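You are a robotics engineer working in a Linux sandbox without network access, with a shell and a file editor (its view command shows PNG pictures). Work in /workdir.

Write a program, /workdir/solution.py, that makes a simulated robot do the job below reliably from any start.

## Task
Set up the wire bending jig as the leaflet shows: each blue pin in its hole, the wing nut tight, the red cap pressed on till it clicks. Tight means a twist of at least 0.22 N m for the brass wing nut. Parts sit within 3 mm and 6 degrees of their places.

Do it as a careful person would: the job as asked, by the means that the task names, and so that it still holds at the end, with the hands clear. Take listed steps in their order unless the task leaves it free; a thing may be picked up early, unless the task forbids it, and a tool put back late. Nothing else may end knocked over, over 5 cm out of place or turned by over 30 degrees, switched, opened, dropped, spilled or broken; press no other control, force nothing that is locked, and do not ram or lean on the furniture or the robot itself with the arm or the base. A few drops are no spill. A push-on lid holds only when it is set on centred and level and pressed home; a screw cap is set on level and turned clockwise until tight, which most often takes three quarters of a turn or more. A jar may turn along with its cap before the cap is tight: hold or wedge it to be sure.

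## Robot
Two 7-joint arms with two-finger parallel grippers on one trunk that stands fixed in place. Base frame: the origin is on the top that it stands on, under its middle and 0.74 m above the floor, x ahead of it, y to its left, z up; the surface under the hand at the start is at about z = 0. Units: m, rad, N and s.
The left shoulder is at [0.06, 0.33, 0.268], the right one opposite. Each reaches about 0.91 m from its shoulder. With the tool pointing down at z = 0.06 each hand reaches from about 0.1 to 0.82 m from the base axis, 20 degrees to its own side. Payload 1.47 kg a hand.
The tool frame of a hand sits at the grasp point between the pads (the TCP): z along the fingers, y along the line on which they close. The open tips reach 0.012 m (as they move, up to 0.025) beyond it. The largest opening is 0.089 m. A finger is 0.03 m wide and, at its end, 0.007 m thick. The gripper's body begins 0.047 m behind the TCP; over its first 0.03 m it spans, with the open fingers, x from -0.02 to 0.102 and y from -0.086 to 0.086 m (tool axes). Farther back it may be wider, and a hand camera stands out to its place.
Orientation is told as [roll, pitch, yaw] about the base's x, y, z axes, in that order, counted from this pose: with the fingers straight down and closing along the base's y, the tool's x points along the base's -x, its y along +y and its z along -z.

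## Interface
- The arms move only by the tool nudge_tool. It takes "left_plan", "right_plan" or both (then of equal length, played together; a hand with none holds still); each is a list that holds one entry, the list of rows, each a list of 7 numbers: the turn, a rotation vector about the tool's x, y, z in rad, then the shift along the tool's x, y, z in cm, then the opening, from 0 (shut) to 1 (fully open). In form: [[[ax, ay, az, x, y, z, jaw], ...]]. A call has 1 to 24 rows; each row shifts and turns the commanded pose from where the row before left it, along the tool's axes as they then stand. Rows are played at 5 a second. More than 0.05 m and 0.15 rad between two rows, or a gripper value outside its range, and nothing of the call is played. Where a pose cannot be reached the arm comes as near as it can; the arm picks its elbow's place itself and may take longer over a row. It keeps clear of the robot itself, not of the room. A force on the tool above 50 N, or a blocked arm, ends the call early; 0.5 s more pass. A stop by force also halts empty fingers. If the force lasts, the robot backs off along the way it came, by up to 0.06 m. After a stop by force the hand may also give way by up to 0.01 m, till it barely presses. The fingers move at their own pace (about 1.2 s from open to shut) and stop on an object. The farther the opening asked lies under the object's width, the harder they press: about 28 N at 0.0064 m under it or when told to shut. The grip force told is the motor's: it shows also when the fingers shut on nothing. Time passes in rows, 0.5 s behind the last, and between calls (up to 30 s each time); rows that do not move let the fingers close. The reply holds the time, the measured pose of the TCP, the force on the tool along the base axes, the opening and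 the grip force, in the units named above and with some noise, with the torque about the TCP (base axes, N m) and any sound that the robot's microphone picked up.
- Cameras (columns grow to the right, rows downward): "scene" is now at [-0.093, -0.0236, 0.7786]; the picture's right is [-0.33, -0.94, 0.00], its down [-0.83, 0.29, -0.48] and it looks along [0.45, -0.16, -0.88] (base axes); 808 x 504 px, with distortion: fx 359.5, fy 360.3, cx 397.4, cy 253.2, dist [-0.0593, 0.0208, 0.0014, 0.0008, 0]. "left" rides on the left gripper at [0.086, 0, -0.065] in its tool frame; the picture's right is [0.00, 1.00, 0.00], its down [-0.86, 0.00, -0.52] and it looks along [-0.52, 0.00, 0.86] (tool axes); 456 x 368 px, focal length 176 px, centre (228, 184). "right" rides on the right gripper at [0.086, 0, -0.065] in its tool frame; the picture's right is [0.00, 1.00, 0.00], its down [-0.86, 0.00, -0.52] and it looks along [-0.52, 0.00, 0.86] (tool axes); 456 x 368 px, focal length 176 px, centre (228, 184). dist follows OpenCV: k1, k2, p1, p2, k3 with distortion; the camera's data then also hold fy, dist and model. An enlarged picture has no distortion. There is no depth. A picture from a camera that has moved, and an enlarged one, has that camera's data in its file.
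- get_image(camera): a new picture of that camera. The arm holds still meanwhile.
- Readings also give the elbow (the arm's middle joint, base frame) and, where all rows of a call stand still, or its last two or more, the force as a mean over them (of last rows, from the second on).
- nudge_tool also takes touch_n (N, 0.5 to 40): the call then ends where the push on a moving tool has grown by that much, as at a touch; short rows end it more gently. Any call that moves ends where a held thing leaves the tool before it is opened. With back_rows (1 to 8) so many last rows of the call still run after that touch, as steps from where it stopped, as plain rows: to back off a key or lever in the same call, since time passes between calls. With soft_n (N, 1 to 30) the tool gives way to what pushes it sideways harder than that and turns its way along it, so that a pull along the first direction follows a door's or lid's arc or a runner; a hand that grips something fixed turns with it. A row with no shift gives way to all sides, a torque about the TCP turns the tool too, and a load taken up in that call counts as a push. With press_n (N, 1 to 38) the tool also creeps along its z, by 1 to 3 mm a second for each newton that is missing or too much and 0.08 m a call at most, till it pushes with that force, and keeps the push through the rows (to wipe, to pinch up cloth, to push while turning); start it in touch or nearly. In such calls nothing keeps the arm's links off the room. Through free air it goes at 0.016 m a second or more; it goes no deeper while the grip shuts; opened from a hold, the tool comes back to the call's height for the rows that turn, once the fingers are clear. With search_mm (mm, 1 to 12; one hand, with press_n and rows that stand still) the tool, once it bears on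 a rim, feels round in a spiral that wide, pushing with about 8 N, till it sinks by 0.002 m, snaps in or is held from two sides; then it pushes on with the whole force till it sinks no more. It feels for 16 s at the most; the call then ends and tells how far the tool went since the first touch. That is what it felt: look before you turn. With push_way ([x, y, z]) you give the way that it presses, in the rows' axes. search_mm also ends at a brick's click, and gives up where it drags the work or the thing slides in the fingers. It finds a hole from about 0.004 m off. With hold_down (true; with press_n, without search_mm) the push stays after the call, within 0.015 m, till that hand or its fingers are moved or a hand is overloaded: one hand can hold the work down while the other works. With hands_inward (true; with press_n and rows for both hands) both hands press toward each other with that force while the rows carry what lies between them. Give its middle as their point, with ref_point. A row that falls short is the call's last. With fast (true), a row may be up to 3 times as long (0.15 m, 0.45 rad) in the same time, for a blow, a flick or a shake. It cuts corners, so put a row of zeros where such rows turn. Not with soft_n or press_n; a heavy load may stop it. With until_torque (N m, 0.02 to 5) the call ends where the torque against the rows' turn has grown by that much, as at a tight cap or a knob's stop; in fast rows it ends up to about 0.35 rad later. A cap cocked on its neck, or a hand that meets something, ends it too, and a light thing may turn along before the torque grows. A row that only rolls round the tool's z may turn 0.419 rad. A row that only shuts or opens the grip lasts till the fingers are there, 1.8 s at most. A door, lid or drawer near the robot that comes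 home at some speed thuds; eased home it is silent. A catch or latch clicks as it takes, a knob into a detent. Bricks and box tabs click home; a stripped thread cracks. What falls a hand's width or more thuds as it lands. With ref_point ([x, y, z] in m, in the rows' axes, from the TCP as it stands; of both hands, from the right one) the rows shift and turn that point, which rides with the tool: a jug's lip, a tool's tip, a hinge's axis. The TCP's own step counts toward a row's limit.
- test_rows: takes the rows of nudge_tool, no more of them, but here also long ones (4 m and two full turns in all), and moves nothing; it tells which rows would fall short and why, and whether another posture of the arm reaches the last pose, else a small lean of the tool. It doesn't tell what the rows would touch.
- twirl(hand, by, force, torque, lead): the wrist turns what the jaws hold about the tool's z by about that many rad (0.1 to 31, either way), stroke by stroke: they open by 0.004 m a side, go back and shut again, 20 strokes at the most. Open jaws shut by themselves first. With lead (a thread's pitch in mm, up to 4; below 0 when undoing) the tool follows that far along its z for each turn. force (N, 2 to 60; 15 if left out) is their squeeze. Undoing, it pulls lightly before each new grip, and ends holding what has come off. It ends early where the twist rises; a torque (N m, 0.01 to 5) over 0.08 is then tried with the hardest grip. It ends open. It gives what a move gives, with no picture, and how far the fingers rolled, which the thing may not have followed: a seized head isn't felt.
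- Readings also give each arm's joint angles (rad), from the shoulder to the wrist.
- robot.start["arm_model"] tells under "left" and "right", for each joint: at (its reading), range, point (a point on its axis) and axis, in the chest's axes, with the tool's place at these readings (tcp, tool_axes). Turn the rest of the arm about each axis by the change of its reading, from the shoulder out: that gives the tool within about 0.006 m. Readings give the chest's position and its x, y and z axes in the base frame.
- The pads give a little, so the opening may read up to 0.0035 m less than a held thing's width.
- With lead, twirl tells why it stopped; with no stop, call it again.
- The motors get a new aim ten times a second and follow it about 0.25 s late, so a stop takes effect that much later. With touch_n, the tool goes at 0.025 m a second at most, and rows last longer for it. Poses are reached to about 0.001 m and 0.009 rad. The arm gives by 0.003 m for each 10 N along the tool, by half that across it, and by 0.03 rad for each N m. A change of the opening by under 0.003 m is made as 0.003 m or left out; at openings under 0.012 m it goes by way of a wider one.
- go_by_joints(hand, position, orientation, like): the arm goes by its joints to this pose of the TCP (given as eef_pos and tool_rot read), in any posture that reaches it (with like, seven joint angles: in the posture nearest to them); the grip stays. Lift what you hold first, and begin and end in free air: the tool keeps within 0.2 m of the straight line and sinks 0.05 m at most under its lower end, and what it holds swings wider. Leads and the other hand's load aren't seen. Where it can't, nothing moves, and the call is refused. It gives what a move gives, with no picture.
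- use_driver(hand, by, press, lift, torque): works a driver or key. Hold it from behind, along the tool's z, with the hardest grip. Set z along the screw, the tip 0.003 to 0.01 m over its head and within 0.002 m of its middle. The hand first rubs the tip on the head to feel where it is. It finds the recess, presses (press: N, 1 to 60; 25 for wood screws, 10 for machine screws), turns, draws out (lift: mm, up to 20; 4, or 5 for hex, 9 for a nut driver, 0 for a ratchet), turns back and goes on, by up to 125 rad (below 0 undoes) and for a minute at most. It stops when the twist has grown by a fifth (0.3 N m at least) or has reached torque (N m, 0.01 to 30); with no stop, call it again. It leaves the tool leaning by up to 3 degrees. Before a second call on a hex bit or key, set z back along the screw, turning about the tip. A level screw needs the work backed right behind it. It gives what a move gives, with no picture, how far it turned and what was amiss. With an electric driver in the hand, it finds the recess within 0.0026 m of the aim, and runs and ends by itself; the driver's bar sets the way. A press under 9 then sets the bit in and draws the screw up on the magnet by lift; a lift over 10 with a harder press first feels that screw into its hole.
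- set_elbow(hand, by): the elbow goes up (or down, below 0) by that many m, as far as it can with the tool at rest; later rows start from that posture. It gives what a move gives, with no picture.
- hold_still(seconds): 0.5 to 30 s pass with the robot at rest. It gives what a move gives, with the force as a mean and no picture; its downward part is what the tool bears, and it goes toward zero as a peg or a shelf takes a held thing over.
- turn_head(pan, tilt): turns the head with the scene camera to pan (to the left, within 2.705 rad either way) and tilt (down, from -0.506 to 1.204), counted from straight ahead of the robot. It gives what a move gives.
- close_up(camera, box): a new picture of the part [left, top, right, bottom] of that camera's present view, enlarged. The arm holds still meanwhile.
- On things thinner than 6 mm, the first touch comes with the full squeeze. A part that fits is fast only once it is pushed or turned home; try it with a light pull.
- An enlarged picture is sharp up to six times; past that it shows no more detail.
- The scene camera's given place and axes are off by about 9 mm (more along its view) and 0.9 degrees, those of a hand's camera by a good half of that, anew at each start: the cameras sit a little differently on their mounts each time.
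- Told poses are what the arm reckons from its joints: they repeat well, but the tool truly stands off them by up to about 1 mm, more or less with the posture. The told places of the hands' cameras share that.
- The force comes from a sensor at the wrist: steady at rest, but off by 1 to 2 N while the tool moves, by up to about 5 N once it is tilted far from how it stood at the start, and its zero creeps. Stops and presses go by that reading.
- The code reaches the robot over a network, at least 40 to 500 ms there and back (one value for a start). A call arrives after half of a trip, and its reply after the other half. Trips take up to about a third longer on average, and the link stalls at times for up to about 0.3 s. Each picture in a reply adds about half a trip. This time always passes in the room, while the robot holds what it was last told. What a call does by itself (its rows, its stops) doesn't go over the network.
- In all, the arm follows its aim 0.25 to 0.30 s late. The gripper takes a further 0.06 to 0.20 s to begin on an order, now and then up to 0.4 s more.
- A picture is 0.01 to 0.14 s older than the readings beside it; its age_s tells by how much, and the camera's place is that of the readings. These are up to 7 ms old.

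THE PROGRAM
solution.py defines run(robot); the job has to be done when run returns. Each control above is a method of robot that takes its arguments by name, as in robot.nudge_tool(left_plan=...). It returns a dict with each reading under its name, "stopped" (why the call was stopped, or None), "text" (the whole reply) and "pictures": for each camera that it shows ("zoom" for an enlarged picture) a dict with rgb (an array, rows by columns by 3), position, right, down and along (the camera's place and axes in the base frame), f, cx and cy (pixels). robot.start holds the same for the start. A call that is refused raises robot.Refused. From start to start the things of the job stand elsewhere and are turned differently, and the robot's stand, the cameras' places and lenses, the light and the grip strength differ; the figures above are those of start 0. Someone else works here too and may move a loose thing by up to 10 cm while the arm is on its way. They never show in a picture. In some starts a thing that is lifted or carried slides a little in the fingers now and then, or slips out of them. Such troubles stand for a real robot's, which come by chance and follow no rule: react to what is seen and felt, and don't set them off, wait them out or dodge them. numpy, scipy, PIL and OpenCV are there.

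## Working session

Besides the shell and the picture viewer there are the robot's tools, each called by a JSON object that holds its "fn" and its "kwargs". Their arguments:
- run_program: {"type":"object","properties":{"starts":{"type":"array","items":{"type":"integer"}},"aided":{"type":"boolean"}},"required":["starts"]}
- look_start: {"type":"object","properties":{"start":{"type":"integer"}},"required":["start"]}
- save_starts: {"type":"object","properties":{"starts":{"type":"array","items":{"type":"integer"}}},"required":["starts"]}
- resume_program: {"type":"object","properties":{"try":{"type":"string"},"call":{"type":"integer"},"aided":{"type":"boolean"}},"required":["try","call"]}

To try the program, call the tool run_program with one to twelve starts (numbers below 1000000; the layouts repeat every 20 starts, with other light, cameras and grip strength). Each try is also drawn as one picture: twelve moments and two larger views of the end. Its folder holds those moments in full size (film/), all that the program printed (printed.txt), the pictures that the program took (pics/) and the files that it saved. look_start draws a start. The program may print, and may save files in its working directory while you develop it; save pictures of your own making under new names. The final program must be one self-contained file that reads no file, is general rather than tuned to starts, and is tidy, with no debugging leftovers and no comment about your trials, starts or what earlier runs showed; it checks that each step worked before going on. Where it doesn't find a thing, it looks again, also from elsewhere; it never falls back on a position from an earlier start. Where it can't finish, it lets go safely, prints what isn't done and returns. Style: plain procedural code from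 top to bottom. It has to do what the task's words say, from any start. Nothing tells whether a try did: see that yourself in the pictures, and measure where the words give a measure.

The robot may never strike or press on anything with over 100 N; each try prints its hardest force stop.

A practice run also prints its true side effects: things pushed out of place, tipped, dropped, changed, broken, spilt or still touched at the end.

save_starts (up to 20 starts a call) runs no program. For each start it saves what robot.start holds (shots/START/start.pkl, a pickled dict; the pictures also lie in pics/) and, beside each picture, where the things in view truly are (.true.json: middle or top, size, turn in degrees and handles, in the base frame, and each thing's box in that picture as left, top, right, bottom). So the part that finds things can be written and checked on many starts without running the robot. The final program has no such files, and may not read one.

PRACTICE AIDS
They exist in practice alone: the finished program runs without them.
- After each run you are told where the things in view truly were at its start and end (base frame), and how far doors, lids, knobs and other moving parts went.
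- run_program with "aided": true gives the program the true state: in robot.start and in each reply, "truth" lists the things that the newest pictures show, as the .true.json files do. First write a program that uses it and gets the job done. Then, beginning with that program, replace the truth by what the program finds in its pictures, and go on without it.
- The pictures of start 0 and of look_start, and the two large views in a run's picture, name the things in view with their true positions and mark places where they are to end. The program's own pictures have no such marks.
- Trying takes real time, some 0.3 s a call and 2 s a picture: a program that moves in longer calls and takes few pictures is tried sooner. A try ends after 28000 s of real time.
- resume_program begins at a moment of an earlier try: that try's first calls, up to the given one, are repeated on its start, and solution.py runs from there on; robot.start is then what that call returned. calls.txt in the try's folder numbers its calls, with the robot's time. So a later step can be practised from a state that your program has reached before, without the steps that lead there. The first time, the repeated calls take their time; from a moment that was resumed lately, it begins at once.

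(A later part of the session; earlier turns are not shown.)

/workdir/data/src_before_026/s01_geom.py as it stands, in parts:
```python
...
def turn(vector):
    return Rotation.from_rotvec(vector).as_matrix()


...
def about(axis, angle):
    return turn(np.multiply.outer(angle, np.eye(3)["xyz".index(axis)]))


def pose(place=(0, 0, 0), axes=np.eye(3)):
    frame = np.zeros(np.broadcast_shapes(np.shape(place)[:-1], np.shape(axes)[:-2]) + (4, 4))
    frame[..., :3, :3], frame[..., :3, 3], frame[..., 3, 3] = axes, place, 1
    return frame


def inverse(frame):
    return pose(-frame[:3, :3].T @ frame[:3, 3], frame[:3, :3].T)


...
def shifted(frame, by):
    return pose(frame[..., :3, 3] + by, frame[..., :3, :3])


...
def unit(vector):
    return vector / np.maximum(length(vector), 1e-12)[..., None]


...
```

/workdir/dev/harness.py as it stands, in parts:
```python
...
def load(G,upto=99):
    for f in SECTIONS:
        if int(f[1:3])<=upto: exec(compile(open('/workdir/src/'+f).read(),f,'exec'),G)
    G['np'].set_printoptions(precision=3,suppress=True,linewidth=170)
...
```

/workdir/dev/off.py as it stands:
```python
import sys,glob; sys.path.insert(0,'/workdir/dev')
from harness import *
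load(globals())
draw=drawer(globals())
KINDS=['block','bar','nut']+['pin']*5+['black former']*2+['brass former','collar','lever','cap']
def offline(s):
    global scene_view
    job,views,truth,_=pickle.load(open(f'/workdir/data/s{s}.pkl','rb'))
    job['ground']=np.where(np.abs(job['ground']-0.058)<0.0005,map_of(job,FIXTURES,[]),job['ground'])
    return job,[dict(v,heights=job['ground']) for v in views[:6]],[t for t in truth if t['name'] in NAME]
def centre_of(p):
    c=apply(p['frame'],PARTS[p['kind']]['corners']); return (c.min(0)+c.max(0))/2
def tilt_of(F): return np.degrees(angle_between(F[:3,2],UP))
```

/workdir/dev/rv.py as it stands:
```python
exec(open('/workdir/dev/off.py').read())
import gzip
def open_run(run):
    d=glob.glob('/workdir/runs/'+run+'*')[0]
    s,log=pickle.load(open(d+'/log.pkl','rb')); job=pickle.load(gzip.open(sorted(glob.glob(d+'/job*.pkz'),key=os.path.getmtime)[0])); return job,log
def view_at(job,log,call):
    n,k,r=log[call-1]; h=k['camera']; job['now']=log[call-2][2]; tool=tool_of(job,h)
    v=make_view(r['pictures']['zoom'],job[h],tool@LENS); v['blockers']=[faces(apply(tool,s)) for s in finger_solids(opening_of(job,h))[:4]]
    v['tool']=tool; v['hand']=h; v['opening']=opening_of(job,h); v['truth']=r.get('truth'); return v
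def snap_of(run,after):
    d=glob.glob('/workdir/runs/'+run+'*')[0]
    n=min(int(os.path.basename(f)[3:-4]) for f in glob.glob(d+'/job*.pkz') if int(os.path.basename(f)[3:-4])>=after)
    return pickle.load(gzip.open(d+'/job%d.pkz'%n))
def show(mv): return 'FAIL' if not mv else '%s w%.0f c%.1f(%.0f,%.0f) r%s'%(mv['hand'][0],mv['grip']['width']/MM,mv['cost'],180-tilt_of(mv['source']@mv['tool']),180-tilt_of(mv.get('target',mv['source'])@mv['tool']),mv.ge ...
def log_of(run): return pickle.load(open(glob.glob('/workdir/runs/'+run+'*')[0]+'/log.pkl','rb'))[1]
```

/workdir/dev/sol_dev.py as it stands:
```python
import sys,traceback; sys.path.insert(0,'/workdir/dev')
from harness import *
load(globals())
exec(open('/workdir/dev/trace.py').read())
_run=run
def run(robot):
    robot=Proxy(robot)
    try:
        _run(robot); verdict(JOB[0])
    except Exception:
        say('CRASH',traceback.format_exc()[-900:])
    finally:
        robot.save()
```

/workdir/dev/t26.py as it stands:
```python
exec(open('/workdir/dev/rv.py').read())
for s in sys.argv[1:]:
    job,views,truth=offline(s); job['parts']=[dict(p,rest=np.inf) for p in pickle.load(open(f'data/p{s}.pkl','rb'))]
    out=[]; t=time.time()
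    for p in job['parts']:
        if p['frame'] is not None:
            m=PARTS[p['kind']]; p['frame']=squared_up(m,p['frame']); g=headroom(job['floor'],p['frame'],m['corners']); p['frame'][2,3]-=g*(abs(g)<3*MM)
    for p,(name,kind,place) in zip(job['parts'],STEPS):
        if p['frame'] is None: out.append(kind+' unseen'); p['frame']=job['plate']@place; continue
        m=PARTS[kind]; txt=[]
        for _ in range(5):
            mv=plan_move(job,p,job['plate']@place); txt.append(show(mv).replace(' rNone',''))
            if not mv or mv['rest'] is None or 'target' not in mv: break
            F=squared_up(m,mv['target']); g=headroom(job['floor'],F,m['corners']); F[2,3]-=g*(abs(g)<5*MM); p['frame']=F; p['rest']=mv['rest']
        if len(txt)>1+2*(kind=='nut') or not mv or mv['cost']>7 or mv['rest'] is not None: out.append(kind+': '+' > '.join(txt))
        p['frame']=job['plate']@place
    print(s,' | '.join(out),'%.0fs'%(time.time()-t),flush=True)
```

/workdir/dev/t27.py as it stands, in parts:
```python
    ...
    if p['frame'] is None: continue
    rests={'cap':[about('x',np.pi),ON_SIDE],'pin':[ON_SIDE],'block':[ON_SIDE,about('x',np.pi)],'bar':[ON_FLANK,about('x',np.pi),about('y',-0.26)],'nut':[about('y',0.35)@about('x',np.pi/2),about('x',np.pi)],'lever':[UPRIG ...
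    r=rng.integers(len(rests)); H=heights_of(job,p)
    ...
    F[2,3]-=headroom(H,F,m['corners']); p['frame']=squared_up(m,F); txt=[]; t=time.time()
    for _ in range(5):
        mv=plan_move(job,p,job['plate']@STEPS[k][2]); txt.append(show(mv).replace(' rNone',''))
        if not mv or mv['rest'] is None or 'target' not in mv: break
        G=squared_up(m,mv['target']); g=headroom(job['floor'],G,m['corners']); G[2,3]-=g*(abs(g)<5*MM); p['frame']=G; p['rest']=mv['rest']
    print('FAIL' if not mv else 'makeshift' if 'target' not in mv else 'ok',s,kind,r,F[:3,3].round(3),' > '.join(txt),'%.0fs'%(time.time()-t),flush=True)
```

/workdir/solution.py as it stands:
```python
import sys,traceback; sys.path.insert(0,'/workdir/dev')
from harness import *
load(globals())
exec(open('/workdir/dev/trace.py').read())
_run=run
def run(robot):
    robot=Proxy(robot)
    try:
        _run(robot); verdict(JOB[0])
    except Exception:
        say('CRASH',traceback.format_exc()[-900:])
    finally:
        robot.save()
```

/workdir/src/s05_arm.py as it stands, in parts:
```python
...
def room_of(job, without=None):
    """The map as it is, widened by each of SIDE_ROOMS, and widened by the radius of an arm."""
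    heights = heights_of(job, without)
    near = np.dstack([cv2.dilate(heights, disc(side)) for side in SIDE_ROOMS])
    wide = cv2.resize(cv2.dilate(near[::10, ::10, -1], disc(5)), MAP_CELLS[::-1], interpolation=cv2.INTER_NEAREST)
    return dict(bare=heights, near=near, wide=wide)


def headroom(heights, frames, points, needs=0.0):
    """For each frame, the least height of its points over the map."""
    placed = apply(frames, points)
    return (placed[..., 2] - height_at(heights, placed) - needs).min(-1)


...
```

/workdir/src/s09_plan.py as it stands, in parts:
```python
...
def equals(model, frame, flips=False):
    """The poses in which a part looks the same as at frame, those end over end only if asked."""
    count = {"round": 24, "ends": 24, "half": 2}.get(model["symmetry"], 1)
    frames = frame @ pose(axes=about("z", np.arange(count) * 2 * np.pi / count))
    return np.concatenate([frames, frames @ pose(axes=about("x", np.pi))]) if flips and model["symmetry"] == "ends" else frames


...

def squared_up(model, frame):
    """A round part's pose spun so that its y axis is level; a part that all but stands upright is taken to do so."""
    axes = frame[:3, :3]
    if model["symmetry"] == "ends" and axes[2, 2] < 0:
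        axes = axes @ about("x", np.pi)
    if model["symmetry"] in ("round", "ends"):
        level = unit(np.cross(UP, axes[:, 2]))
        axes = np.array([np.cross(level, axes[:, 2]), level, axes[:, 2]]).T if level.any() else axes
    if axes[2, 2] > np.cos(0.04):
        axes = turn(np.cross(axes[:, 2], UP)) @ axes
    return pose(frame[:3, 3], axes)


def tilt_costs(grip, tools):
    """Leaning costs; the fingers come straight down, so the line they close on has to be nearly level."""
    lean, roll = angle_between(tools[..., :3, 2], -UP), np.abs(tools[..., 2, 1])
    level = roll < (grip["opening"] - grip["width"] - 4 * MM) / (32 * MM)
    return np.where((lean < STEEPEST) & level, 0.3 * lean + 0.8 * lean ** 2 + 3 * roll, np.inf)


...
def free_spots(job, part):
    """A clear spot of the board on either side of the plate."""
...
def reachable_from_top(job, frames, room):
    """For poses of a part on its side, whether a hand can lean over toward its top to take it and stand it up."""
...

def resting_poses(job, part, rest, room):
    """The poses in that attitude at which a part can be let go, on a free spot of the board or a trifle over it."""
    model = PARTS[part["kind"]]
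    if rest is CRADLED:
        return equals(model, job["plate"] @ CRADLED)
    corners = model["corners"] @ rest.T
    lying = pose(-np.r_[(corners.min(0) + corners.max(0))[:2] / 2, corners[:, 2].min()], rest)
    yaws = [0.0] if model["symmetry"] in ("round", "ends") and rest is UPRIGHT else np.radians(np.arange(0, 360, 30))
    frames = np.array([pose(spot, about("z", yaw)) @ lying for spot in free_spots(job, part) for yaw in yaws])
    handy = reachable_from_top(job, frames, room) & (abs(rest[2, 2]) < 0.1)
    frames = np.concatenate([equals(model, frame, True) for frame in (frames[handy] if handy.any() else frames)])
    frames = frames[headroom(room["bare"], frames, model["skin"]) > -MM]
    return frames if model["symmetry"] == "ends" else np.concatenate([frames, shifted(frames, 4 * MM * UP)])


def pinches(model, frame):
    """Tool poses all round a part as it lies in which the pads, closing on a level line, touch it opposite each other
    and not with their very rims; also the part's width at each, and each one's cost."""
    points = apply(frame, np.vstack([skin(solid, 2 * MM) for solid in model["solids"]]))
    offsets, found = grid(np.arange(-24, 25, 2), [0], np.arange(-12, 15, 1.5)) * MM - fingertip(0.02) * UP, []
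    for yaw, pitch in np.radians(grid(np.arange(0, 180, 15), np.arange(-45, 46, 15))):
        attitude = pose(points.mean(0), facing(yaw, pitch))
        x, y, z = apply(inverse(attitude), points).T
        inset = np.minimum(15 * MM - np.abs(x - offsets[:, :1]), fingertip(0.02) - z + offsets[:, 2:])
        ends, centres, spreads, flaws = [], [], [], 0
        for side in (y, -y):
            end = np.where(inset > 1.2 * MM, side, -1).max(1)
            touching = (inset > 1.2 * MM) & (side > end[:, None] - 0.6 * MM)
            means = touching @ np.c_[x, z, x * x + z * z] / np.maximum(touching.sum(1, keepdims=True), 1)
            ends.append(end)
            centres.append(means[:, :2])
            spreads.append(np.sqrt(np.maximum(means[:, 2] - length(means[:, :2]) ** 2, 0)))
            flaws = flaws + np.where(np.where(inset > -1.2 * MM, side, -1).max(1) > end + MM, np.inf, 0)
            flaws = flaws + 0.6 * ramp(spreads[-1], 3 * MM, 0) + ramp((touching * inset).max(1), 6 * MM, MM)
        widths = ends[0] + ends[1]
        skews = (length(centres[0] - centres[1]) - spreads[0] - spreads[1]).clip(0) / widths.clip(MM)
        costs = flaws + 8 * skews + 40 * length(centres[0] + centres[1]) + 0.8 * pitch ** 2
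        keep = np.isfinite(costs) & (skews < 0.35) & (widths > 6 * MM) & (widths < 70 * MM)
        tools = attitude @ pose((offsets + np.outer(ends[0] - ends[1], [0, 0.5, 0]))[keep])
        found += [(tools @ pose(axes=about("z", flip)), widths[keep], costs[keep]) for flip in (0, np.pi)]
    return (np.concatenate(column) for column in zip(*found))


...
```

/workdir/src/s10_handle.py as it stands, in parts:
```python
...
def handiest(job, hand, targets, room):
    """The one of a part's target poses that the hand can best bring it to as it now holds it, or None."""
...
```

```bash
cd /workdir; python - <<'E'
def sub(f,a,b):
    p='/workdir/src/'+f; s=open(p).read(); assert s.count(a)==1,(f,a,s.count(a)); open(p,'w').write(s.replace(a,b))
s=open('/workdir/src/s09_plan.py').read()
a=s.index('def resting_poses'); b=s.index('def pinches')
s=s[:a]+'''def lying_at(model, spots, attitude, yaws):
    corners = model["corners"] @ attitude.T
    lying = pose(-np.r_[(corners.min(0) + corners.max(0))[:2] / 2, corners[:, 2].min()], attitude)
    return np.array([pose(spot, about("z", yaw)) @ lying for spot in spots for yaw in yaws])


def resting_poses(job, part, rest, room):
    """The poses in that attitude at which a part can be let go, on a free spot of the board or a trifle over it.
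    A squat round part will also right itself if it is stood on its rim a little tipped."""
    model, spots, yaws = PARTS[part["kind"]], free_spots(job, part), np.radians(np.arange(0, 360, 30))
    if rest is CRADLED:
        return equals(model, job["plate"] @ CRADLED)
    spun = model["symmetry"] in ("round", "ends") and rest is UPRIGHT
    frames = lying_at(model, spots, rest, [0.0] if spun else yaws)
    if spun and part["kind"] != "pin":
        frames = np.concatenate([frames, lying_at(model, spots, about("y", 0.5), yaws)])
    elif abs(rest[2, 2]) < 0.1:
        handy = reachable_from_top(job, frames, room)
        frames = frames[handy] if handy.any() else frames
    frames = np.concatenate([equals(model, frame, True) for frame in frames])
    frames = frames[headroom(room["bare"], frames, model["skin"]) > -MM]
    return frames if spun or model["symmetry"] == "ends" else np.concatenate([frames, shifted(frames, 4 * MM * UP)])


'''+s[b:]
a=s.index('def squared_up'); b=s.index('def tilt_costs')
s=s[:a]+'''def squared_up(model, frame):
    """A part that all but stands on an end is taken to do so; any other round part is spun so that its y axis is level."""
    axes = frame[:3, :3]
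    if model["symmetry"] == "ends" and axes[2, 2] < 0:
        axes = axes @ about("x", np.pi)
    if abs(axes[2, 2]) > np.cos(0.04):
        axes = turn(np.cross(axes[:, 2], UP * np.sign(axes[2, 2]))) @ axes
    elif model["symmetry"] in ("round", "ends"):
        level = unit(np.cross(UP, axes[:, 2]))
        axes = np.array([np.cross(level, axes[:, 2]), level, axes[:, 2]]).T
    return pose(frame[:3, 3], axes)


'''+s[b:]
open('/workdir/src/s09_plan.py','w').write(s)
p='/workdir/dev/t27.py'; s=open(p).read()
s=s.replace("""        if not mv or mv['rest'] is None or 'target' not in mv: break
        G=squared_up(m,mv['target']);""","""        if not mv or mv['rest'] is None: break
        if 'target' not in mv:
            h=mv['hand']; job[h].update(hold=inverse(mv['tool']),release=mv['grip']['opening']); job['now']={h+'_opening':mv['grip']['width']}; room=room_of(job,p)
            for rank,rest in enumerate([*m['rests'],p['frame'][:3,:3]]):
                T=handiest(job,h,resting_poses(job,p,rest,room),room)
                if T is not None: break
            if T is None: txt.append('NOWHERE'); mv=None; break
            mv['target']=T; mv['rest']=rank if rank<len(m['rests']) else np.inf; txt[-1]+='>%d'%rank
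        if m['symmetry'] in('round','ends') and abs(mv['target'][2,2])>0.8: mv['target']=pose(mv['target'][:3,3],turn(unit(np.cross(mv['target'][:3,2],UP*np.sign(mv['target'][2,2])))*np.arccos(min(1,abs(mv['target'][2,2]))))@mv['target'][:3,:3])
        G=squared_up(m,mv['target']);""").replace("(abs(g)<5*MM)","(abs(g)<7*MM)").replace("'makeshift' if 'target' not in mv else 'ok'","'LOOP' if mv['rest'] is not None else 'ok'").replace("'lever':[UPRIGHT,about('x',np.pi)]","'lever':[UPRIGHT]").replace("range(5)","range(6)")
open(p,'w').write(s)
E
export OMP_NUM_THREADS=1; (timeout 570 python dev/t27.py 1 50 cap,pin,block,bar,nut > /tmp/a.txt 2>&1 & timeout 570 python dev/t27.py 2 60 cap,pin,bar,collar,"black former","brass former",lever > /tmp/b.txt 2>&1; wait); cat /tmp/a.txt /tmp/b.txt | awk '{print $1,$3}' | sort | uniq -c | tr '\n' ';'| sed 's/  */ /g'; cat /tmp/a.txt /tmp/b.txt | grep -v "^ok" | sed 's/  */ /g' | cut -c1-150 | head -24
```

```text
 2 LOOP nut; 19 ok bar; 8 ok black; 10 ok block; 8 ok brass; 19 ok cap; 9 ok collar; 8 ok lever; 8 ok nut; 19 ok pin;LOOP 23 nut 1 [ 0.364 -0.227 0.029] r w20 c0.2(0,0) r2>2 > r w20 c0.2(0,0) r2>2 > r w20 c0.2(0,0) r2>2 > r w20 c0.2(0,0) r2>2 > r w20 c0.2(0,0) r2>2 >
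LOOP 20 nut 1 [ 0.273 -0.478 0.029] r w20 c0.2(0,0) r2>2 > r w20 c0.2(0,0) r2>2 > r w20 c0.2(0,0) r2>2 > r w20 c0.2(0,0) r2>2 > r w20 c0.2(0,0) r2>2 >
```

```bash
cd /workdir; cp dev/sol_dev.py solution.py; python -c "
exec(open('/workdir/dev/off.py').read()); exec(open('/workdir/dev/trace.py').read()); print('ok')"; python -m pyflakes --version 2>/dev/null; cat src/s*.py > /tmp/all.py; python - <<'E'
import ast,builtins
src=open('/tmp/all.py').read(); tree=ast.parse(src)
defined=set(dir(builtins))
for n in ast.walk(tree):
    if isinstance(n,(ast.FunctionDef,)): defined.add(n.name)
    if isinstance(n,ast.Name) and isinstance(n.ctx,ast.Store): defined.add(n.id)
    if isinstance(n,ast.arg): defined.add(n.arg)
    if isinstance(n,ast.alias): defined.add((n.asname or n.name))
    if isinstance(n,ast.ExceptHandler) and n.name: defined.add(n.name)
used={n.id for n in ast.walk(tree) if isinstance(n,ast.Name) and isinstance(n.ctx,ast.Load)}
print('undefined',used-defined); print('unused',[n.name for n in tree.body if isinstance(n,ast.FunctionDef) and n.name not in used])
E
```

```text
ok
undefined {'state', 'truth_near', 'say'}
unused ['run']
```

{"fn": "run_program", "kwargs": {"starts": [50,51,52,53,54,55,56,57,58,59,61,65], "aided": true}}

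```text
start 50: the program ran to its end; ended at 1172 s after 672 calls; force stops 0; side effects: none; picture: runs/026_start50/film.png
truly, at the start (base frame, m): blue forming pin middle [0.376, 0.363, 0.034], turned 27.0 degrees; blue forming pin middle [0.493, 0.271, 0.034], turned -16.0 degrees; blue forming pin middle [0.468, 0.482, 0.006], turned -177.0 degrees; blue forming pin middle [0.494, 0.176, 0.034], turned -40.0 degrees; blue forming pin middle [0.495, 0.223, 0.034], turned 38.0 degrees; large black former middle [0.256, 0.373, 0.022], turned -40.0 degrees; large black former middle [0.317, 0.389, 0.022], turned -75.0 degrees; small brass former middle [0.194, 0.156, 0.008], turned -21.0 degrees; yellow stop block middle [0.352, 0.2, 0.029], turned -80.0 degrees; green clamp bar middle [0.174, -0.223, 0.008], turned -92.0 degrees; white pivot collar middle [0.271, -0.09, 0.019], turned 124.0 degrees; bending lever middle [0.45, -0.245, 0.028], turned 0.0 degrees; brass wing nut middle [0.287, -0.261, 0.022], turned -80.0 degrees; red pivot cap middle [0.317, -0.11, 0.022], turned -46.0 degrees; drilled jig plate middle [0.385, 0.03, 0.041], turned -90.0 degrees; bending jig work board middle [0.365, 0.03, 0.014], turned -90.0 degrees
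truly, at the end (base frame, m): blue forming pin middle [0.385, 0.0, 0.04], turned 125.0 degrees; blue forming pin middle [0.445, 0.06, 0.04], turned 172.0 degrees; blue forming pin middle [0.355, 0.03, 0.04], turned -160.0 degrees; blue forming pin middle [0.415, 0.03, 0.04], turned 176.0 degrees; blue forming pin middle [0.415, 0.09, 0.04], turned 56.0 degrees; large black former middle [0.355, 0.029, 0.044], turned -94.0 degrees; large black former middle [0.415, 0.03, 0.044], turned -103.0 degrees; small brass former middle [0.386, 0.0, 0.044], turned 15.0 degrees; yellow stop block middle [0.4, 0.12, 0.039], turned -89.0 degrees; green clamp bar middle [0.325, 0.076, 0.037], turned -90.0 degrees; white pivot collar middle [0.435, -0.05, 0.041], turned -138.0 degrees; bending lever middle [0.36, -0.05, 0.052], turned -90.0 degrees; brass wing nut middle [0.325, 0.09, 0.059], turned 167.0 degrees; red pivot cap middle [0.435, -0.05, 0.066], turned -25.0 degrees
The jig is set up as the leaflet shows.

start 51: the program ran to its end; ended at 1128 s after 647 calls; force stops 0; side effects: none; picture: runs/026_start51/film.png
truly, at the start (base frame, m): blue forming pin middle [0.497, 0.233, 0.034], turned 61.0 degrees; blue forming pin middle [0.49, 0.314, 0.034], turned 40.0 degrees; blue forming pin middle [0.376, 0.067, 0.034], turned 99.0 degrees; blue forming pin middle [0.409, 0.151, 0.034], turned 150.0 degrees; blue forming pin middle [0.493, -0.145, 0.034], turned -56.0 degrees; large black former middle [0.357, 0.22, 0.022], turned -91.0 degrees; large black former middle [0.24, -0.071, 0.022], turned -126.0 degrees; small brass former middle [0.256, 0.298, 0.022], turned -141.0 degrees; yellow stop block middle [0.183, 0.241, 0.015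], turned 89.0 degrees; green clamp bar middle [0.237, -0.274, 0.022], turned 75.0 degrees; white pivot collar middle [0.348, -0.379, 0.019], turned 105.0 degrees; bending lever middle [0.45, -0.345, 0.028], turned 0.0 degrees; brass wing nut middle [0.177, -0.327, 0.008], turned -68.0 degrees; red pivot cap middle [0.314, -0.253, 0.022], turned -60.0 degrees; drilled jig plate middle [0.385, -0.07, 0.041], turned -90.0 degrees; bending jig work board middle [0.365, -0.07, 0.014], turned -90.0 degrees
truly, at the end (base frame, m): blue forming pin middle [0.415, -0.07, 0.04], turned 15.0 degrees; blue forming pin middle [0.355, -0.069, 0.04], turned 18.0 degrees; blue forming pin middle [0.445, -0.039, 0.04], turned 72.0 degrees; blue forming pin middle [0.415, -0.009, 0.04], turned -149.0 degrees; blue forming pin middle [0.385, -0.099, 0.04], turned -37.0 degrees; large black former middle [0.415, -0.07, 0.044], turned 27.0 degrees; large black former middle [0.355, -0.069, 0.044], turned -121.0 degrees; small brass former middle [0.385, -0.099, 0.044], turned 10.0 degrees; yellow stop block middle [0.4, 0.021, 0.039], turned 89.0 degrees; green clamp bar middle [0.325, -0.024, 0.037], turned -90.0 degrees; white pivot collar middle [0.435, -0.15, 0.041], turned -133.0 degrees; bending lever middle [0.359, -0.15, 0.052], turned -90.0 degrees; brass wing nut middle [0.325, -0.009, 0.059], turned 56.0 degrees; red pivot cap middle [0.435, -0.149, 0.066], turned -36.0 degrees
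The jig is set up as the leaflet shows.

start 52: the program ran to its end; ended at 1214 s after 696 calls; force stops 0; side effects: none; picture: runs/026_start52/film.png
truly, at the start (base frame, m): blue forming pin middle [0.511, 0.305, 0.034], turned -4.0 degrees; blue forming pin middle [0.476, 0.313, 0.034], turned 31.0 degrees; blue forming pin middle [0.375, 0.391, 0.034], turned -139.0 degrees; blue forming pin middle [0.462, 0.159, 0.034], turned 99.0 degrees; blue forming pin middle [0.495, 0.201, 0.034], turned 178.0 degrees; large black former middle [0.281, 0.381, 0.022], turned 116.0 degrees; large black former middle [0.331, 0.188, 0.022], turned -140.0 degrees; small brass former middle [0.202, 0.088, 0.008], turned -78.0 degrees; yellow stop block middle [0.309, 0.247, 0.029], turned 25.0 degrees; green clamp bar middle [0.245, -0.311, 0.022], turned 125.0 degrees; white pivot collar middle [0.322, -0.155, 0.019], turned 95.0 degrees; bending lever middle [0.45, -0.245, 0.028], turned 0.0 degrees; brass wing nut middle [0.202, -0.176, 0.01], turned 159.0 degrees; red pivot cap middle [0.234, -0.114, 0.022], turned -45.0 degrees; bending jig leaflet middle [0.632, 0.136, 0.133], turned -89.0 degrees; drilled jig plate middle [0.385, 0.03, 0.041], turned -90.0 degrees
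truly, at the end (base frame, m): blue forming pin middle [0.385, 0.0, 0.04], turned -171.0 degrees; blue forming pin middle [0.355, 0.03, 0.04], turned -121.0 degrees; blue forming pin middle [0.415, 0.03, 0.04], turned 160.0 degrees; blue forming pin middle [0.445, 0.06, 0.04], turned 149.0 degrees; blue forming pin middle [0.415, 0.09, 0.04], turned -153.0 degrees; large black former middle [0.415, 0.03, 0.044], turned -75.0 degrees; large black former middle [0.356, 0.03, 0.044], turned -78.0 degrees; small brass former middle [0.385, 0.001, 0.044], turned -52.0 degrees; yellow stop block middle [0.4, 0.121, 0.039], turned 90.0 degrees; green clamp bar middle [0.326, 0.077, 0.037], turned -90.0 degrees; white pivot collar middle [0.435, -0.05, 0.041], turned 80.0 degrees; bending lever middle [0.359, -0.05, 0.052], turned -90.0 degrees; brass wing nut middle [0.325, 0.09, 0.059], turned 167.0 degrees; red pivot cap middle [0.435, -0.05, 0.066], turned -80.0 degrees
The jig is set up as the leaflet shows.

start 53: the program ran to its end; ended at 661 s after 294 calls; force stops 0; side effects: none; picture: runs/026_start53/film.png
truly, at the start (base frame, m): blue forming pin middle [0.497, 0.307, 0.034], turned -18.0 degrees; blue forming pin middle [0.44, 0.438, 0.034], turned -103.0 degrees; blue forming pin middle [0.386, 0.354, 0.034], turned 116.0 degrees; blue forming pin middle [0.535, 0.004, 0.013], turned -26.0 degrees; blue forming pin middle [0.415, 0.183, 0.034], turned -161.0 degrees; large black former middle [0.266, 0.093, 0.022], turned -114.0 degrees; large black former middle [0.352, 0.219, 0.022], turned 147.0 degrees; small brass former middle [0.182, 0.239, 0.008], turned -17.0 degrees; yellow stop block middle [0.354, 0.392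, 0.029], turned 77.0 degrees; green clamp bar middle [0.227, -0.246, 0.022], turned -68.0 degrees; white pivot collar middle [0.37, -0.219, 0.019], turned 81.0 degrees; bending lever middle [0.45, -0.245, 0.028], turned 0.0 degrees; brass wing nut middle [0.174, -0.308, 0.008], turned -103.0 degrees; red pivot cap middle [0.226, -0.099, 0.022], turned -97.0 degrees; drilled jig plate middle [0.385, 0.03, 0.041], turned -90.0 degrees; bending jig work board middle [0.365, 0.03, 0.014], turned -90.0 degrees
truly, at the end (base frame, m): blue forming pin middle [0.497, 0.307, 0.034], turned -18.0 degrees; blue forming pin middle [0.44, 0.438, 0.034], turned -103.0 degrees; blue forming pin middle [0.386, 0.354, 0.034], turned 116.0 degrees; blue forming pin middle [0.535, 0.004, 0.013], turned -26.0 degrees; blue forming pin middle [0.415, 0.183, 0.034], turned -161.0 degrees; large black former middle [0.266, 0.093, 0.022], turned -114.0 degrees; large black former middle [0.352, 0.219, 0.022], turned 147.0 degrees; small brass former middle [0.182, 0.239, 0.008], turned -17.0 degrees; yellow stop block middle [0.4, 0.12, 0.039], turned 90.0 degrees; green clamp bar middle [0.325, 0.077, 0.038], turned -90.0 degrees; white pivot collar middle [0.37, -0.219, 0.019], turned 81.0 degrees; bending lever middle [0.45, -0.245, 0.028], turned 0.0 degrees; brass wing nut middle [0.325, 0.09, 0.061], turned -46.0 degrees; red pivot cap middle [0.226, -0.099, 0.022], turned -97.0 degrees
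Stopped: row 1 steps farther than a row can; nothing moved
Not done: wing nut; pin in row 1, column 3; pin in row 2, column 2; pin in row 2, column 4; pin in row 3, column 5; pin in row 4, column 4; far black former; brass former; near black former; white collar; lever; red cap

start 54: the program ran to its end; ended at 1794 s after 896 calls; force stops 0; side effects: none; picture: runs/026_start54/film.png
truly, at the start (base frame, m): blue forming pin middle [0.343, 0.276, 0.034], turned 84.0 degrees; blue forming pin middle [0.369, 0.377, 0.034], turned -80.0 degrees; blue forming pin middle [0.455, 0.241, 0.034], turned -84.0 degrees; blue forming pin middle [0.399, -0.054, 0.034], turned 88.0 degrees; large black former middle [0.152, 0.378, 0.015], turned -75.0 degrees; large black former middle [0.224, 0.213, 0.022], turned -170.0 degrees; small brass former middle [0.208, 0.081, 0.022], turned 180.0 degrees; yellow stop block middle [0.274, 0.344, 0.029], turned 79.0 degrees; green clamp bar middle [0.12, -0.129, 0.008], turned 17.0 degrees; white pivot collar middle [0.329, -0.215, 0.019], turned 104.0 degrees; bending lever middle [0.4, -0.195, 0.028], turned 0.0 degrees; brass wing nut middle [0.157, -0.22, 0.01], turned 67.0 degrees; red pivot cap middle [0.242, -0.083, 0.022], turned -88.0 degrees; drilled jig plate middle [0.335, 0.08, 0.041], turned -90.0 degrees; bending jig leaflet middle [0.584, 0.08, 0.133], turned -89.0 degrees; bending jig work board middle [0.315, 0.08, 0.014], turned -90.0 degrees
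truly, at the end (base frame, m): blue forming pin middle [0.395, 0.11, 0.04], turned 55.0 degrees; blue forming pin middle [0.365, 0.14, 0.04], turned -99.0 degrees; blue forming pin middle [0.305, 0.08, 0.04], turned 63.0 degrees; blue forming pin middle [0.365, 0.08, 0.04], turned 119.0 degrees; blue forming pin middle [0.335, 0.05, 0.04], turned 6.0 degrees; large black former middle [0.305, 0.081, 0.044], turned 121.0 degrees; large black former middle [0.366, 0.08, 0.044], turned 153.0 degrees; small brass former middle [0.335, 0.05, 0.044], turned -122.0 degrees; yellow stop block middle [0.35, 0.17, 0.039], turned 90.0 degrees; green clamp bar middle [0.275, 0.127, 0.037], turned -91.0 degrees; white pivot collar middle [0.385, 0.0, 0.041], turned 171.0 degrees; bending lever middle [0.31, 0.0, 0.052], turned -90.0 degrees; brass wing nut middle [0.275, 0.14, 0.059], turned -5.0 degrees; red pivot cap middle [0.385, 0.0, 0.066], turned 139.0 degrees; orange work t-shirt middle [0.303, 0.658, 0.039], its own corners (two of the hem, then the upper outer ends) [[0.306, 0.776, 0.007], [0.315, 0.64, 0.001], [0.196, 0.756, 0.005], [0.37, 0.737, 0.001]], the middle of its top edge [0.287, 0.531, 0.007], 13% lying open
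The jig is set up as the leaflet shows.

start 55: the program ran to its end; ended at 1211 s after 665 calls; force stops 0; side effects: none; picture: runs/026_start55/film.png
truly, at the start (base frame, m): blue forming pin middle [0.537, 0.252, 0.006], turned 87.0 degrees; blue forming pin middle [0.456, 0.303, 0.034], turned -60.0 degrees; blue forming pin middle [0.482, 0.208, 0.034], turned -100.0 degrees; blue forming pin middle [0.514, 0.107, 0.034], turned -78.0 degrees; blue forming pin middle [0.437, 0.03, 0.034], turned -105.0 degrees; large black former middle [0.339, 0.036, 0.022], turned -123.0 degrees; large black former middle [0.357, 0.218, 0.022], turned -96.0 degrees; small brass former middle [0.222, -0.141, 0.022], turned 115.0 degrees; yellow stop block middle [0.268, 0.1, 0.03], turned -48.0 degrees; green clamp bar middle [0.157, -0.345, 0.008], turned -80.0 degrees; white pivot collar middle [0.363, -0.483, 0.019], turned 19.0 degrees; bending lever middle [0.45, -0.395, 0.028], turned 0.0 degrees; brass wing nut middle [0.198, -0.424, 0.008], turned -150.0 degrees; red pivot cap middle [0.261, -0.524, 0.022], turned 28.0 degrees; drilled jig plate middle [0.385, -0.12, 0.041], turned -90.0 degrees; bending jig work board middle [0.365, -0.12, 0.014], turned -90.0 degrees
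truly, at the end (base frame, m): blue forming pin middle [0.355, -0.12, 0.04], turned 162.0 degrees; blue forming pin middle [0.415, -0.06, 0.04], turned 155.0 degrees; blue forming pin middle [0.445, -0.09, 0.04], turned -32.0 degrees; blue forming pin middle [0.385, -0.15, 0.04], turned -55.0 degrees; blue forming pin middle [0.415, -0.12, 0.04], turned 81.0 degrees; large black former middle [0.356, -0.12, 0.044], turned -18.0 degrees; large black former middle [0.415, -0.12, 0.044], turned 73.0 degrees; small brass former middle [0.386, -0.149, 0.044], turned 96.0 degrees; yellow stop block middle [0.4, -0.03, 0.039], turned -90.0 degrees; green clamp bar middle [0.157, -0.345, 0.008], turned -80.0 degrees; white pivot collar middle [0.435, -0.2, 0.041], turned -3.0 degrees; bending lever middle [0.36, -0.2, 0.052], turned -90.0 degrees; brass wing nut middle [0.325, -0.06, 0.059], turned -107.0 degrees; red pivot cap middle [0.435, -0.2, 0.066], turned -140.0 degrees
The jig is set up as the leaflet shows.

start 56: the program ran to its end; ended at 1183 s after 714 calls; force stops 0; side effects: none; picture: runs/026_start56/film.png
truly, at the start (base frame, m): blue forming pin middle [0.39, 0.154, 0.034], turned 14.0 degrees; blue forming pin middle [0.489, 0.264, 0.034], turned -21.0 degrees; blue forming pin middle [0.491, 0.378, 0.034], turned -43.0 degrees; blue forming pin middle [0.401, 0.187, 0.034], turned -112.0 degrees; blue forming pin middle [0.409, 0.111, 0.034], turned 138.0 degrees; large black former middle [0.222, 0.074, 0.022], turned 78.0 degrees; large black former middle [0.235, 0.148, 0.022], turned -90.0 degrees; small brass former middle [0.325, 0.147, 0.022], turned 170.0 degrees; yellow stop block middle [0.307, 0.35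, 0.029], turned -151.0 degrees; green clamp bar middle [0.276, -0.333, 0.022], turned -50.0 degrees; white pivot collar middle [0.393, -0.398, 0.019], turned -152.0 degrees; bending lever middle [0.45, -0.295, 0.028], turned 0.0 degrees; brass wing nut middle [0.172, -0.282, 0.008], turned 64.0 degrees; red pivot cap middle [0.351, -0.285, 0.022], turned 83.0 degrees; drilled jig plate middle [0.385, -0.02, 0.041], turned -90.0 degrees; bending jig work board middle [0.365, -0.02, 0.014], turned -90.0 degrees
truly, at the end (base frame, m): blue forming pin middle [0.445, 0.01, 0.04], turned 143.0 degrees; blue forming pin middle [0.385, -0.05, 0.04], turned -77.0 degrees; blue forming pin middle [0.355, -0.02, 0.04], turned 124.0 degrees; blue forming pin middle [0.415, 0.04, 0.04], turned -108.0 degrees; blue forming pin middle [0.415, -0.02, 0.04], turned -125.0 degrees; large black former middle [0.356, -0.02, 0.044], turned -45.0 degrees; large black former middle [0.416, -0.02, 0.044], turned 17.0 degrees; small brass former middle [0.385, -0.05, 0.044], turned -93.0 degrees; yellow stop block middle [0.4, 0.07, 0.039], turned 90.0 degrees; green clamp bar middle [0.325, 0.026, 0.037], turned -90.0 degrees; white pivot collar middle [0.435, -0.1, 0.041], turned 28.0 degrees; bending lever middle [0.36, -0.1, 0.052], turned -90.0 degrees; brass wing nut middle [0.325, 0.04, 0.059], turned 165.0 degrees; red pivot cap middle [0.435, -0.1, 0.066], turned 166.0 degrees
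The jig is set up as the leaflet shows.

start 57: the program ran to its end; ended at 2241 s after 1217 calls; force stops 0; side effects: none; picture: runs/026_start57/film.png
truly, at the start (base frame, m): blue forming pin middle [0.384, 0.303, 0.034], turned -135.0 degrees; blue forming pin middle [0.375, 0.193, 0.034], turned -137.0 degrees; blue forming pin middle [0.41, 0.405, 0.034], turned 26.0 degrees; blue forming pin middle [0.422, 0.216, 0.034], turned 112.0 degrees; blue forming pin middle [0.535, 0.118, 0.013], turned -74.0 degrees; large black former middle [0.205, 0.361, 0.016], turned 57.0 degrees; large black former middle [0.256, 0.13, 0.022], turned 1.0 degrees; small brass former middle [0.19, 0.266, 0.008], turned -129.0 degrees; yellow stop block middle [0.299, 0.238, 0.029], turned 126.0 degrees; green clamp bar middle [0.188, -0.275, 0.009], turned -20.0 degrees; white pivot collar middle [0.19, -0.144, 0.005], turned 151.0 degrees; bending lever middle [0.45, -0.245, 0.028], turned 0.0 degrees; brass wing nut middle [0.294, -0.252, 0.022], turned 93.0 degrees; red pivot cap middle [0.173, -0.059, 0.008], turned 30.0 degrees; drilled jig plate middle [0.385, 0.03, 0.041], turned -90.0 degrees; bending jig work board middle [0.365, 0.03, 0.014], turned -90.0 degrees
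truly, at the end (base frame, m): blue forming pin middle [0.415, 0.03, 0.04], turned 81.0 degrees; blue forming pin middle [0.445, 0.06, 0.04], turned 48.0 degrees; blue forming pin middle [0.385, 0.0, 0.04], turned 60.0 degrees; blue forming pin middle [0.415, 0.09, 0.04], turned 89.0 degrees; blue forming pin middle [0.355, 0.03, 0.04], turned -101.0 degrees; large black former middle [0.355, 0.031, 0.044], turned 180.0 degrees; large black former middle [0.415, 0.03, 0.044], turned -177.0 degrees; small brass former middle [0.385, 0.0, 0.044], turned 138.0 degrees; yellow stop block middle [0.399, 0.12, 0.039], turned 90.0 degrees; green clamp bar middle [0.325, 0.076, 0.037], turned -90.0 degrees; white pivot collar middle [0.435, -0.05, 0.041], turned 54.0 degrees; bending lever middle [0.36, -0.049, 0.052], turned -90.0 degrees; brass wing nut middle [0.325, 0.09, 0.059], turned -11.0 degrees; red pivot cap middle [0.37, -0.155, 0.022], turned -40.0 degrees
The jig is set up as the leaflet shows.

start 58: the program ran to its end; ended at 989 s after 615 calls; force stops 0; side effects: none; picture: runs/026_start58/film.png
truly, at the start (base frame, m): blue forming pin middle [0.355, 0.456, 0.034], turned 53.0 degrees; blue forming pin middle [0.494, 0.434, 0.034], turned 127.0 degrees; blue forming pin middle [0.418, 0.32, 0.034], turned 149.0 degrees; blue forming pin middle [0.541, 0.263, 0.02], turned 116.0 degrees; blue forming pin middle [0.496, 0.175, 0.034], turned 70.0 degrees; large black former middle [0.244, 0.399, 0.022], turned 71.0 degrees; large black former middle [0.2, 0.05, 0.014], turned -118.0 degrees; small brass former middle [0.253, 0.159, 0.022], turned 73.0 degrees; yellow stop block middle [0.328, 0.345, 0.029], turned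 -96.0 degrees; green clamp bar middle [0.161, -0.279, 0.008], turned 20.0 degrees; white pivot collar middle [0.218, -0.343, 0.019], turned 120.0 degrees; bending lever middle [0.45, -0.245, 0.028], turned 0.0 degrees; brass wing nut middle [0.2, -0.175, 0.01], turned -9.0 degrees; red pivot cap middle [0.409, -0.194, 0.022], turned -76.0 degrees; drilled jig plate middle [0.385, 0.03, 0.041], turned -90.0 degrees; bending jig work board middle [0.365, 0.03, 0.014], turned -90.0 degrees
truly, at the end (base frame, m): blue forming pin middle [0.415, 0.03, 0.04], turned 89.0 degrees; blue forming pin middle [0.385, 0.0, 0.04], turned 59.0 degrees; blue forming pin middle [0.415, 0.09, 0.04], turned -80.0 degrees; blue forming pin middle [0.355, 0.03, 0.04], turned 62.0 degrees; blue forming pin middle [0.445, 0.06, 0.04], turned 78.0 degrees; large black former middle [0.415, 0.03, 0.044], turned 59.0 degrees; large black former middle [0.355, 0.03, 0.044], turned 178.0 degrees; small brass former middle [0.385, 0.0, 0.044], turned 14.0 degrees; yellow stop block middle [0.401, 0.12, 0.039], turned -90.0 degrees; green clamp bar middle [0.325, 0.077, 0.037], turned -90.0 degrees; white pivot collar middle [0.435, -0.05, 0.041], turned 129.0 degrees; bending lever middle [0.359, -0.05, 0.052], turned -90.0 degrees; brass wing nut middle [0.325, 0.09, 0.059], turned 166.0 degrees; red pivot cap middle [0.435, -0.05, 0.066], turned 4.0 degrees
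The jig is set up as the leaflet shows.

start 59: the program ran to its end; ended at 1336 s after 838 calls; force stops 0; side effects: none; picture: runs/026_start59/film.png
truly, at the start (base frame, m): blue forming pin middle [0.399, 0.279, 0.034], turned -105.0 degrees; blue forming pin middle [0.376, 0.162, 0.034], turned 97.0 degrees; blue forming pin middle [0.436, 0.445, 0.034], turned -35.0 degrees; blue forming pin middle [0.526, 0.262, 0.02], turned -19.0 degrees; blue forming pin middle [0.479, 0.211, 0.034], turned -90.0 degrees; large black former middle [0.203, 0.239, 0.015], turned -172.0 degrees; large black former middle [0.315, 0.289, 0.022], turned -135.0 degrees; small brass former middle [0.196, 0.299, 0.008], turned -178.0 degrees; yellow stop block middle [0.22, 0.05, 0.029], turned -171.0 degrees; green clamp bar middle [0.294, -0.271, 0.022], turned 138.0 degrees; white pivot collar middle [0.36, -0.348, 0.019], turned 131.0 degrees; bending lever middle [0.45, -0.245, 0.028], turned 0.0 degrees; brass wing nut middle [0.196, -0.279, 0.008], turned -47.0 degrees; red pivot cap middle [0.337, -0.152, 0.022], turned 1.0 degrees; drilled jig plate middle [0.385, 0.03, 0.041], turned -90.0 degrees; bending jig work board middle [0.365, 0.03, 0.014], turned -90.0 degrees
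truly, at the end (base frame, m): blue forming pin middle [0.415, 0.03, 0.04], turned 163.0 degrees; blue forming pin middle [0.445, 0.06, 0.04], turned -153.0 degrees; blue forming pin middle [0.355, 0.03, 0.04], turned -102.0 degrees; blue forming pin middle [0.415, 0.09, 0.04], turned 57.0 degrees; blue forming pin middle [0.385, 0.0, 0.04], turned -57.0 degrees; large black former middle [0.355, 0.031, 0.044], turned -37.0 degrees; large black former middle [0.415, 0.03, 0.044], turned -29.0 degrees; small brass former middle [0.386, 0.0, 0.044], turned 77.0 degrees; yellow stop block middle [0.4, 0.12, 0.039], turned -90.0 degrees; green clamp bar middle [0.325, 0.076, 0.037], turned -90.0 degrees; white pivot collar middle [0.435, -0.05, 0.041], turned 90.0 degrees; bending lever middle [0.359, -0.05, 0.052], turned -90.0 degrees; brass wing nut middle [0.325, 0.09, 0.059], turned 168.0 degrees; red pivot cap middle [0.435, -0.05, 0.066], turned 153.0 degrees
The jig is set up as the leaflet shows.

start 61: the program ran to its end; ended at 1061 s after 714 calls; force stops 0; side effects: none; picture: runs/026_start61/film.png
truly, at the start (base frame, m): blue forming pin middle [0.44, 0.195, 0.034], turned 92.0 degrees; blue forming pin middle [0.438, 0.233, 0.034], turned 100.0 degrees; blue forming pin middle [0.317, 0.358, 0.034], turned -84.0 degrees; blue forming pin middle [0.463, 0.148, 0.034], turned 75.0 degrees; blue forming pin middle [0.455, -0.136, 0.034], turned -142.0 degrees; large black former middle [0.21, 0.057, 0.022], turned -88.0 degrees; large black former middle [0.211, 0.133, 0.022], turned -127.0 degrees; small brass former middle [0.168, -0.062, 0.022], turned -4.0 degrees; yellow stop block middle [0.27, 0.307, 0.029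], turned 175.0 degrees; green clamp bar middle [0.176, -0.285, 0.024], turned -122.0 degrees; white pivot collar middle [0.284, -0.445, 0.019], turned -97.0 degrees; bending lever middle [0.4, -0.345, 0.028], turned 0.0 degrees; brass wing nut middle [0.151, -0.361, 0.01], turned -177.0 degrees; red pivot cap middle [0.29, -0.387, 0.022], turned -38.0 degrees; drilled jig plate middle [0.335, -0.07, 0.041], turned -90.0 degrees; bending jig leaflet middle [0.594, 0.039, 0.133], turned -92.0 degrees
truly, at the end (base frame, m): blue forming pin middle [0.365, -0.01, 0.04], turned 88.0 degrees; blue forming pin middle [0.365, -0.07, 0.04], turned -120.0 degrees; blue forming pin middle [0.305, -0.07, 0.04], turned 139.0 degrees; blue forming pin middle [0.395, -0.04, 0.04], turned -8.0 degrees; blue forming pin middle [0.335, -0.1, 0.04], turned -33.0 degrees; large black former middle [0.305, -0.07, 0.044], turned 65.0 degrees; large black former middle [0.366, -0.069, 0.044], turned 176.0 degrees; small brass former middle [0.335, -0.1, 0.044], turned 47.0 degrees; yellow stop block middle [0.35, 0.02, 0.039], turned 90.0 degrees; green clamp bar middle [0.275, -0.023, 0.038], turned -90.0 degrees; white pivot collar middle [0.385, -0.15, 0.041], turned -114.0 degrees; bending lever middle [0.31, -0.15, 0.052], turned -90.0 degrees; brass wing nut middle [0.151, -0.361, 0.01], turned -177.0 degrees; red pivot cap middle [0.385, -0.15, 0.066], turned 40.0 degrees
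The jig is set up as the leaflet shows.

start 65: the program ran to its end; ended at 1221 s after 675 calls; force stops 0; side effects: none; picture: runs/026_start65/film.png
truly, at the start (base frame, m): blue forming pin middle [0.493, 0.28, 0.034], turned -169.0 degrees; blue forming pin middle [0.522, 0.211, 0.02], turned 72.0 degrees; blue forming pin middle [0.413, 0.284, 0.034], turned 164.0 degrees; blue forming pin middle [0.496, 0.12, 0.034], turned -13.0 degrees; blue forming pin middle [0.449, 0.066, 0.034], turned 139.0 degrees; large black former middle [0.317, 0.236, 0.022], turned -113.0 degrees; large black former middle [0.286, 0.33, 0.022], turned -133.0 degrees; small brass former middle [0.285, 0.151, 0.022], turned 112.0 degrees; yellow stop block middle [0.24, -0.012, 0.029], turned -61.0 degrees; green clamp bar middle [0.297, -0.326, 0.024], turned 46.0 degrees; white pivot collar middle [0.259, -0.205, 0.019], turned -113.0 degrees; bending lever middle [0.45, -0.345, 0.028], turned 0.0 degrees; brass wing nut middle [0.194, -0.383, 0.008], turned 63.0 degrees; red pivot cap middle [0.171, -0.206, 0.008], turned -40.0 degrees; drilled jig plate middle [0.385, -0.07, 0.041], turned -90.0 degrees; bending jig leaflet middle [0.647, -0.158, 0.133], turned -89.0 degrees
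truly, at the end (base frame, m): blue forming pin middle [0.385, -0.1, 0.04], turned 138.0 degrees; blue forming pin middle [0.355, -0.07, 0.04], turned 23.0 degrees; blue forming pin middle [0.415, -0.07, 0.04], turned 18.0 degrees; blue forming pin middle [0.415, -0.01, 0.04], turned 146.0 degrees; blue forming pin middle [0.445, -0.04, 0.04], turned 130.0 degrees; large black former middle [0.355, -0.07, 0.044], turned 19.0 degrees; large black former middle [0.415, -0.069, 0.044], turned -47.0 degrees; small brass former middle [0.385, -0.1, 0.044], turned 0.0 degrees; yellow stop block middle [0.4, 0.021, 0.039], turned 90.0 degrees; green clamp bar middle [0.325, -0.024, 0.037], turned -90.0 degrees; white pivot collar middle [0.435, -0.15, 0.041], turned -110.0 degrees; bending lever middle [0.36, -0.15, 0.052], turned -90.0 degrees; brass wing nut middle [0.325, -0.01, 0.059], turned 59.0 degrees; red pivot cap middle [0.435, -0.15, 0.066], turned -175.0 degrees
The jig is set up as the leaflet shows.
```

```bash
cd /workdir; python dev/dig.py 026 | grep -v "^      ok" | cut -c1-230; tail -n 8 runs/026_start53/out.txt | cut -c1-200; python - <<'E'
exec(open('/workdir/dev/rv.py').read())
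log=log_of('026_start53')
for n,k,r in log:
    if isinstance(r,str) and n=='nudge_tool':
        p=np.array(list(k.values())[0][0]); print(p.shape,p[0],{a:b for a,b in k.items() if 'plan' not in a},r)
E
```

```text
026_start50 block:vh nut:ssf p22:h p44:DROPtSv near:t lever:h
026_start51 block:v nut:srsf brass:pv lever:h
026_start52 block:v nut:Sssrsf p13:h p24:h p35:h brass:pv lever:h cap:hfh
026_start53 block:v
      bad [] ['pin in row 1, column 3 [ 89.9 -56.2 -27. ] t66', 'pin in row 2, column 2 [-0.1 92.8 -6. ] t0', 'pin in row 2, column 4 [119.9 -26.2 -27. ] t66', 'pin in row 3, column 5 [149.9   3.8 -27. ] t66', 'pin in row 4, colum
026_start54 block:v bar:h nut:DROPpvtSssIsff p44:s far:tpivtpppttpv near:v cap:hfhh
026_start55 block:v bar!!:pttittittittittittittittittittittittittittittittittittitti nut:tSsrsf p44:s cap:h
      bad ['green clamp bar'] ['green clamp bar [-168.3 -271.1  -29.4] t15'] ['nut [-0.3 -0.1 -0.3] y-107.0 t0', 'lever [-0.  -0.2 -0. ] y-90.0 t0', 'cap [-0.5 -0.2  0.1] y-140.0 t0'] snaps True t=1208
026_start56 block:v nut:SDROPtSvSsssf far:DROPtIfv cap:fhh
026_start57 block:vh bar:h nut:DROPpvssf p44:spvDROPtSv lever:h cap!!:shhIsfFsfFrshhIsfFsfFshhhIsfFsfFshhhIsf
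      bad ['red cap'] ['red cap [ -64.7 -105.3  -43.9] t180'] ['nut [ 0.3 -0.3 -0.3] y-11.0 t0', 'lever [ 0.8  0.7 -0. ] y-90.0 t0', 'cap [ -64.7 -105.3  -43.9] y-40.0 t180'] snaps False t=2238
026_start58 block:v bar:h nut:Sssf p44:h lever:h cap:h
026_start59 block:vh bar:tsDROPtIcSfv nut:SsssDROPpvpvstpsf lever:h cap:h
026_start61 block:v bar:DROPppvs nut!!:iiiiiiiiiiiiiiiiiiii p35:DROPpv p44:s collar:h lever:DROPpv cap:fh
      bad ['wing nut'] ['wing nut [-124.4 -351.5  -49.2] t90'] ['nut [-124.4 -351.5  -49.2] y-177.0 t90', 'lever [ 0.  -0.6 -0. ] y-90.0 t0', 'cap [-0.5 -0.6  0.1] y40.0 t0'] snaps True t=1059
026_start65 block:v nut:Ssssf p13:h p44:h cap:shfh
   stroke z 40.1 F [3.1, 2.4, -0.1] T [0.02, 0.03, 0.06] open 16.8 j7 2.08 [] [-0.1 -0.1  4.7] t0 y118.0
   stroke z 39.2 F [0.3, 0.1, -0.2] T [0.03, 0.02, -0.03] open 16.5 j7 2.06 [] [-0.1 -0.1  3.7] t0 y-59.0
   stroke z 39.3 F [3.2, 4.2, -0.7] T [0.02, 0.01, -0.02] open 15.7 j7 2.04 [] [-0.1 -0.1  2.7] t0 y134.0
   stroke z 41.2 F [4.3, 2.0, -0.3] T [-0.04, -0.17, 0.04] open 15.7 j7 2.06 [] [-0.1 -0.1  2.7] t0 y-46.0
   stroke z 40.6 F [4.7, -2.5, 0.1] T [-0.04, 0.02, 0.04] open 15.7 j7 2.05 [] [-0.1 -0.1  1.7] t0 y135.0
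   stroke z 40.6 F [4.1, -6.8, 2.4] T [-0.1, -0.08, 0.04] open 15.9 j7 2.05 [] [-0.1 -0.1  1.7] t0 y-46.0
REFUSED nudge_tool row 1 steps farther than a row can; nothing moved
VERDICT bad [] ['pin in row 1, column 3 [ 89.9 -56.2 -27. ] t66', 'pin in row 2, column 2 [-0.1 92.8 -6. ] t0', 'pin in row 2, column 4 [119.9 -26.2 -27. ] t66', 'pin in row 3, column 5 [149.9   3.8 -
(8, 7) [-0.002 -0.001 -0.393  0.118  0.157 -0.001  0.584] {} row 1 steps farther than a row can; nothing moved
```

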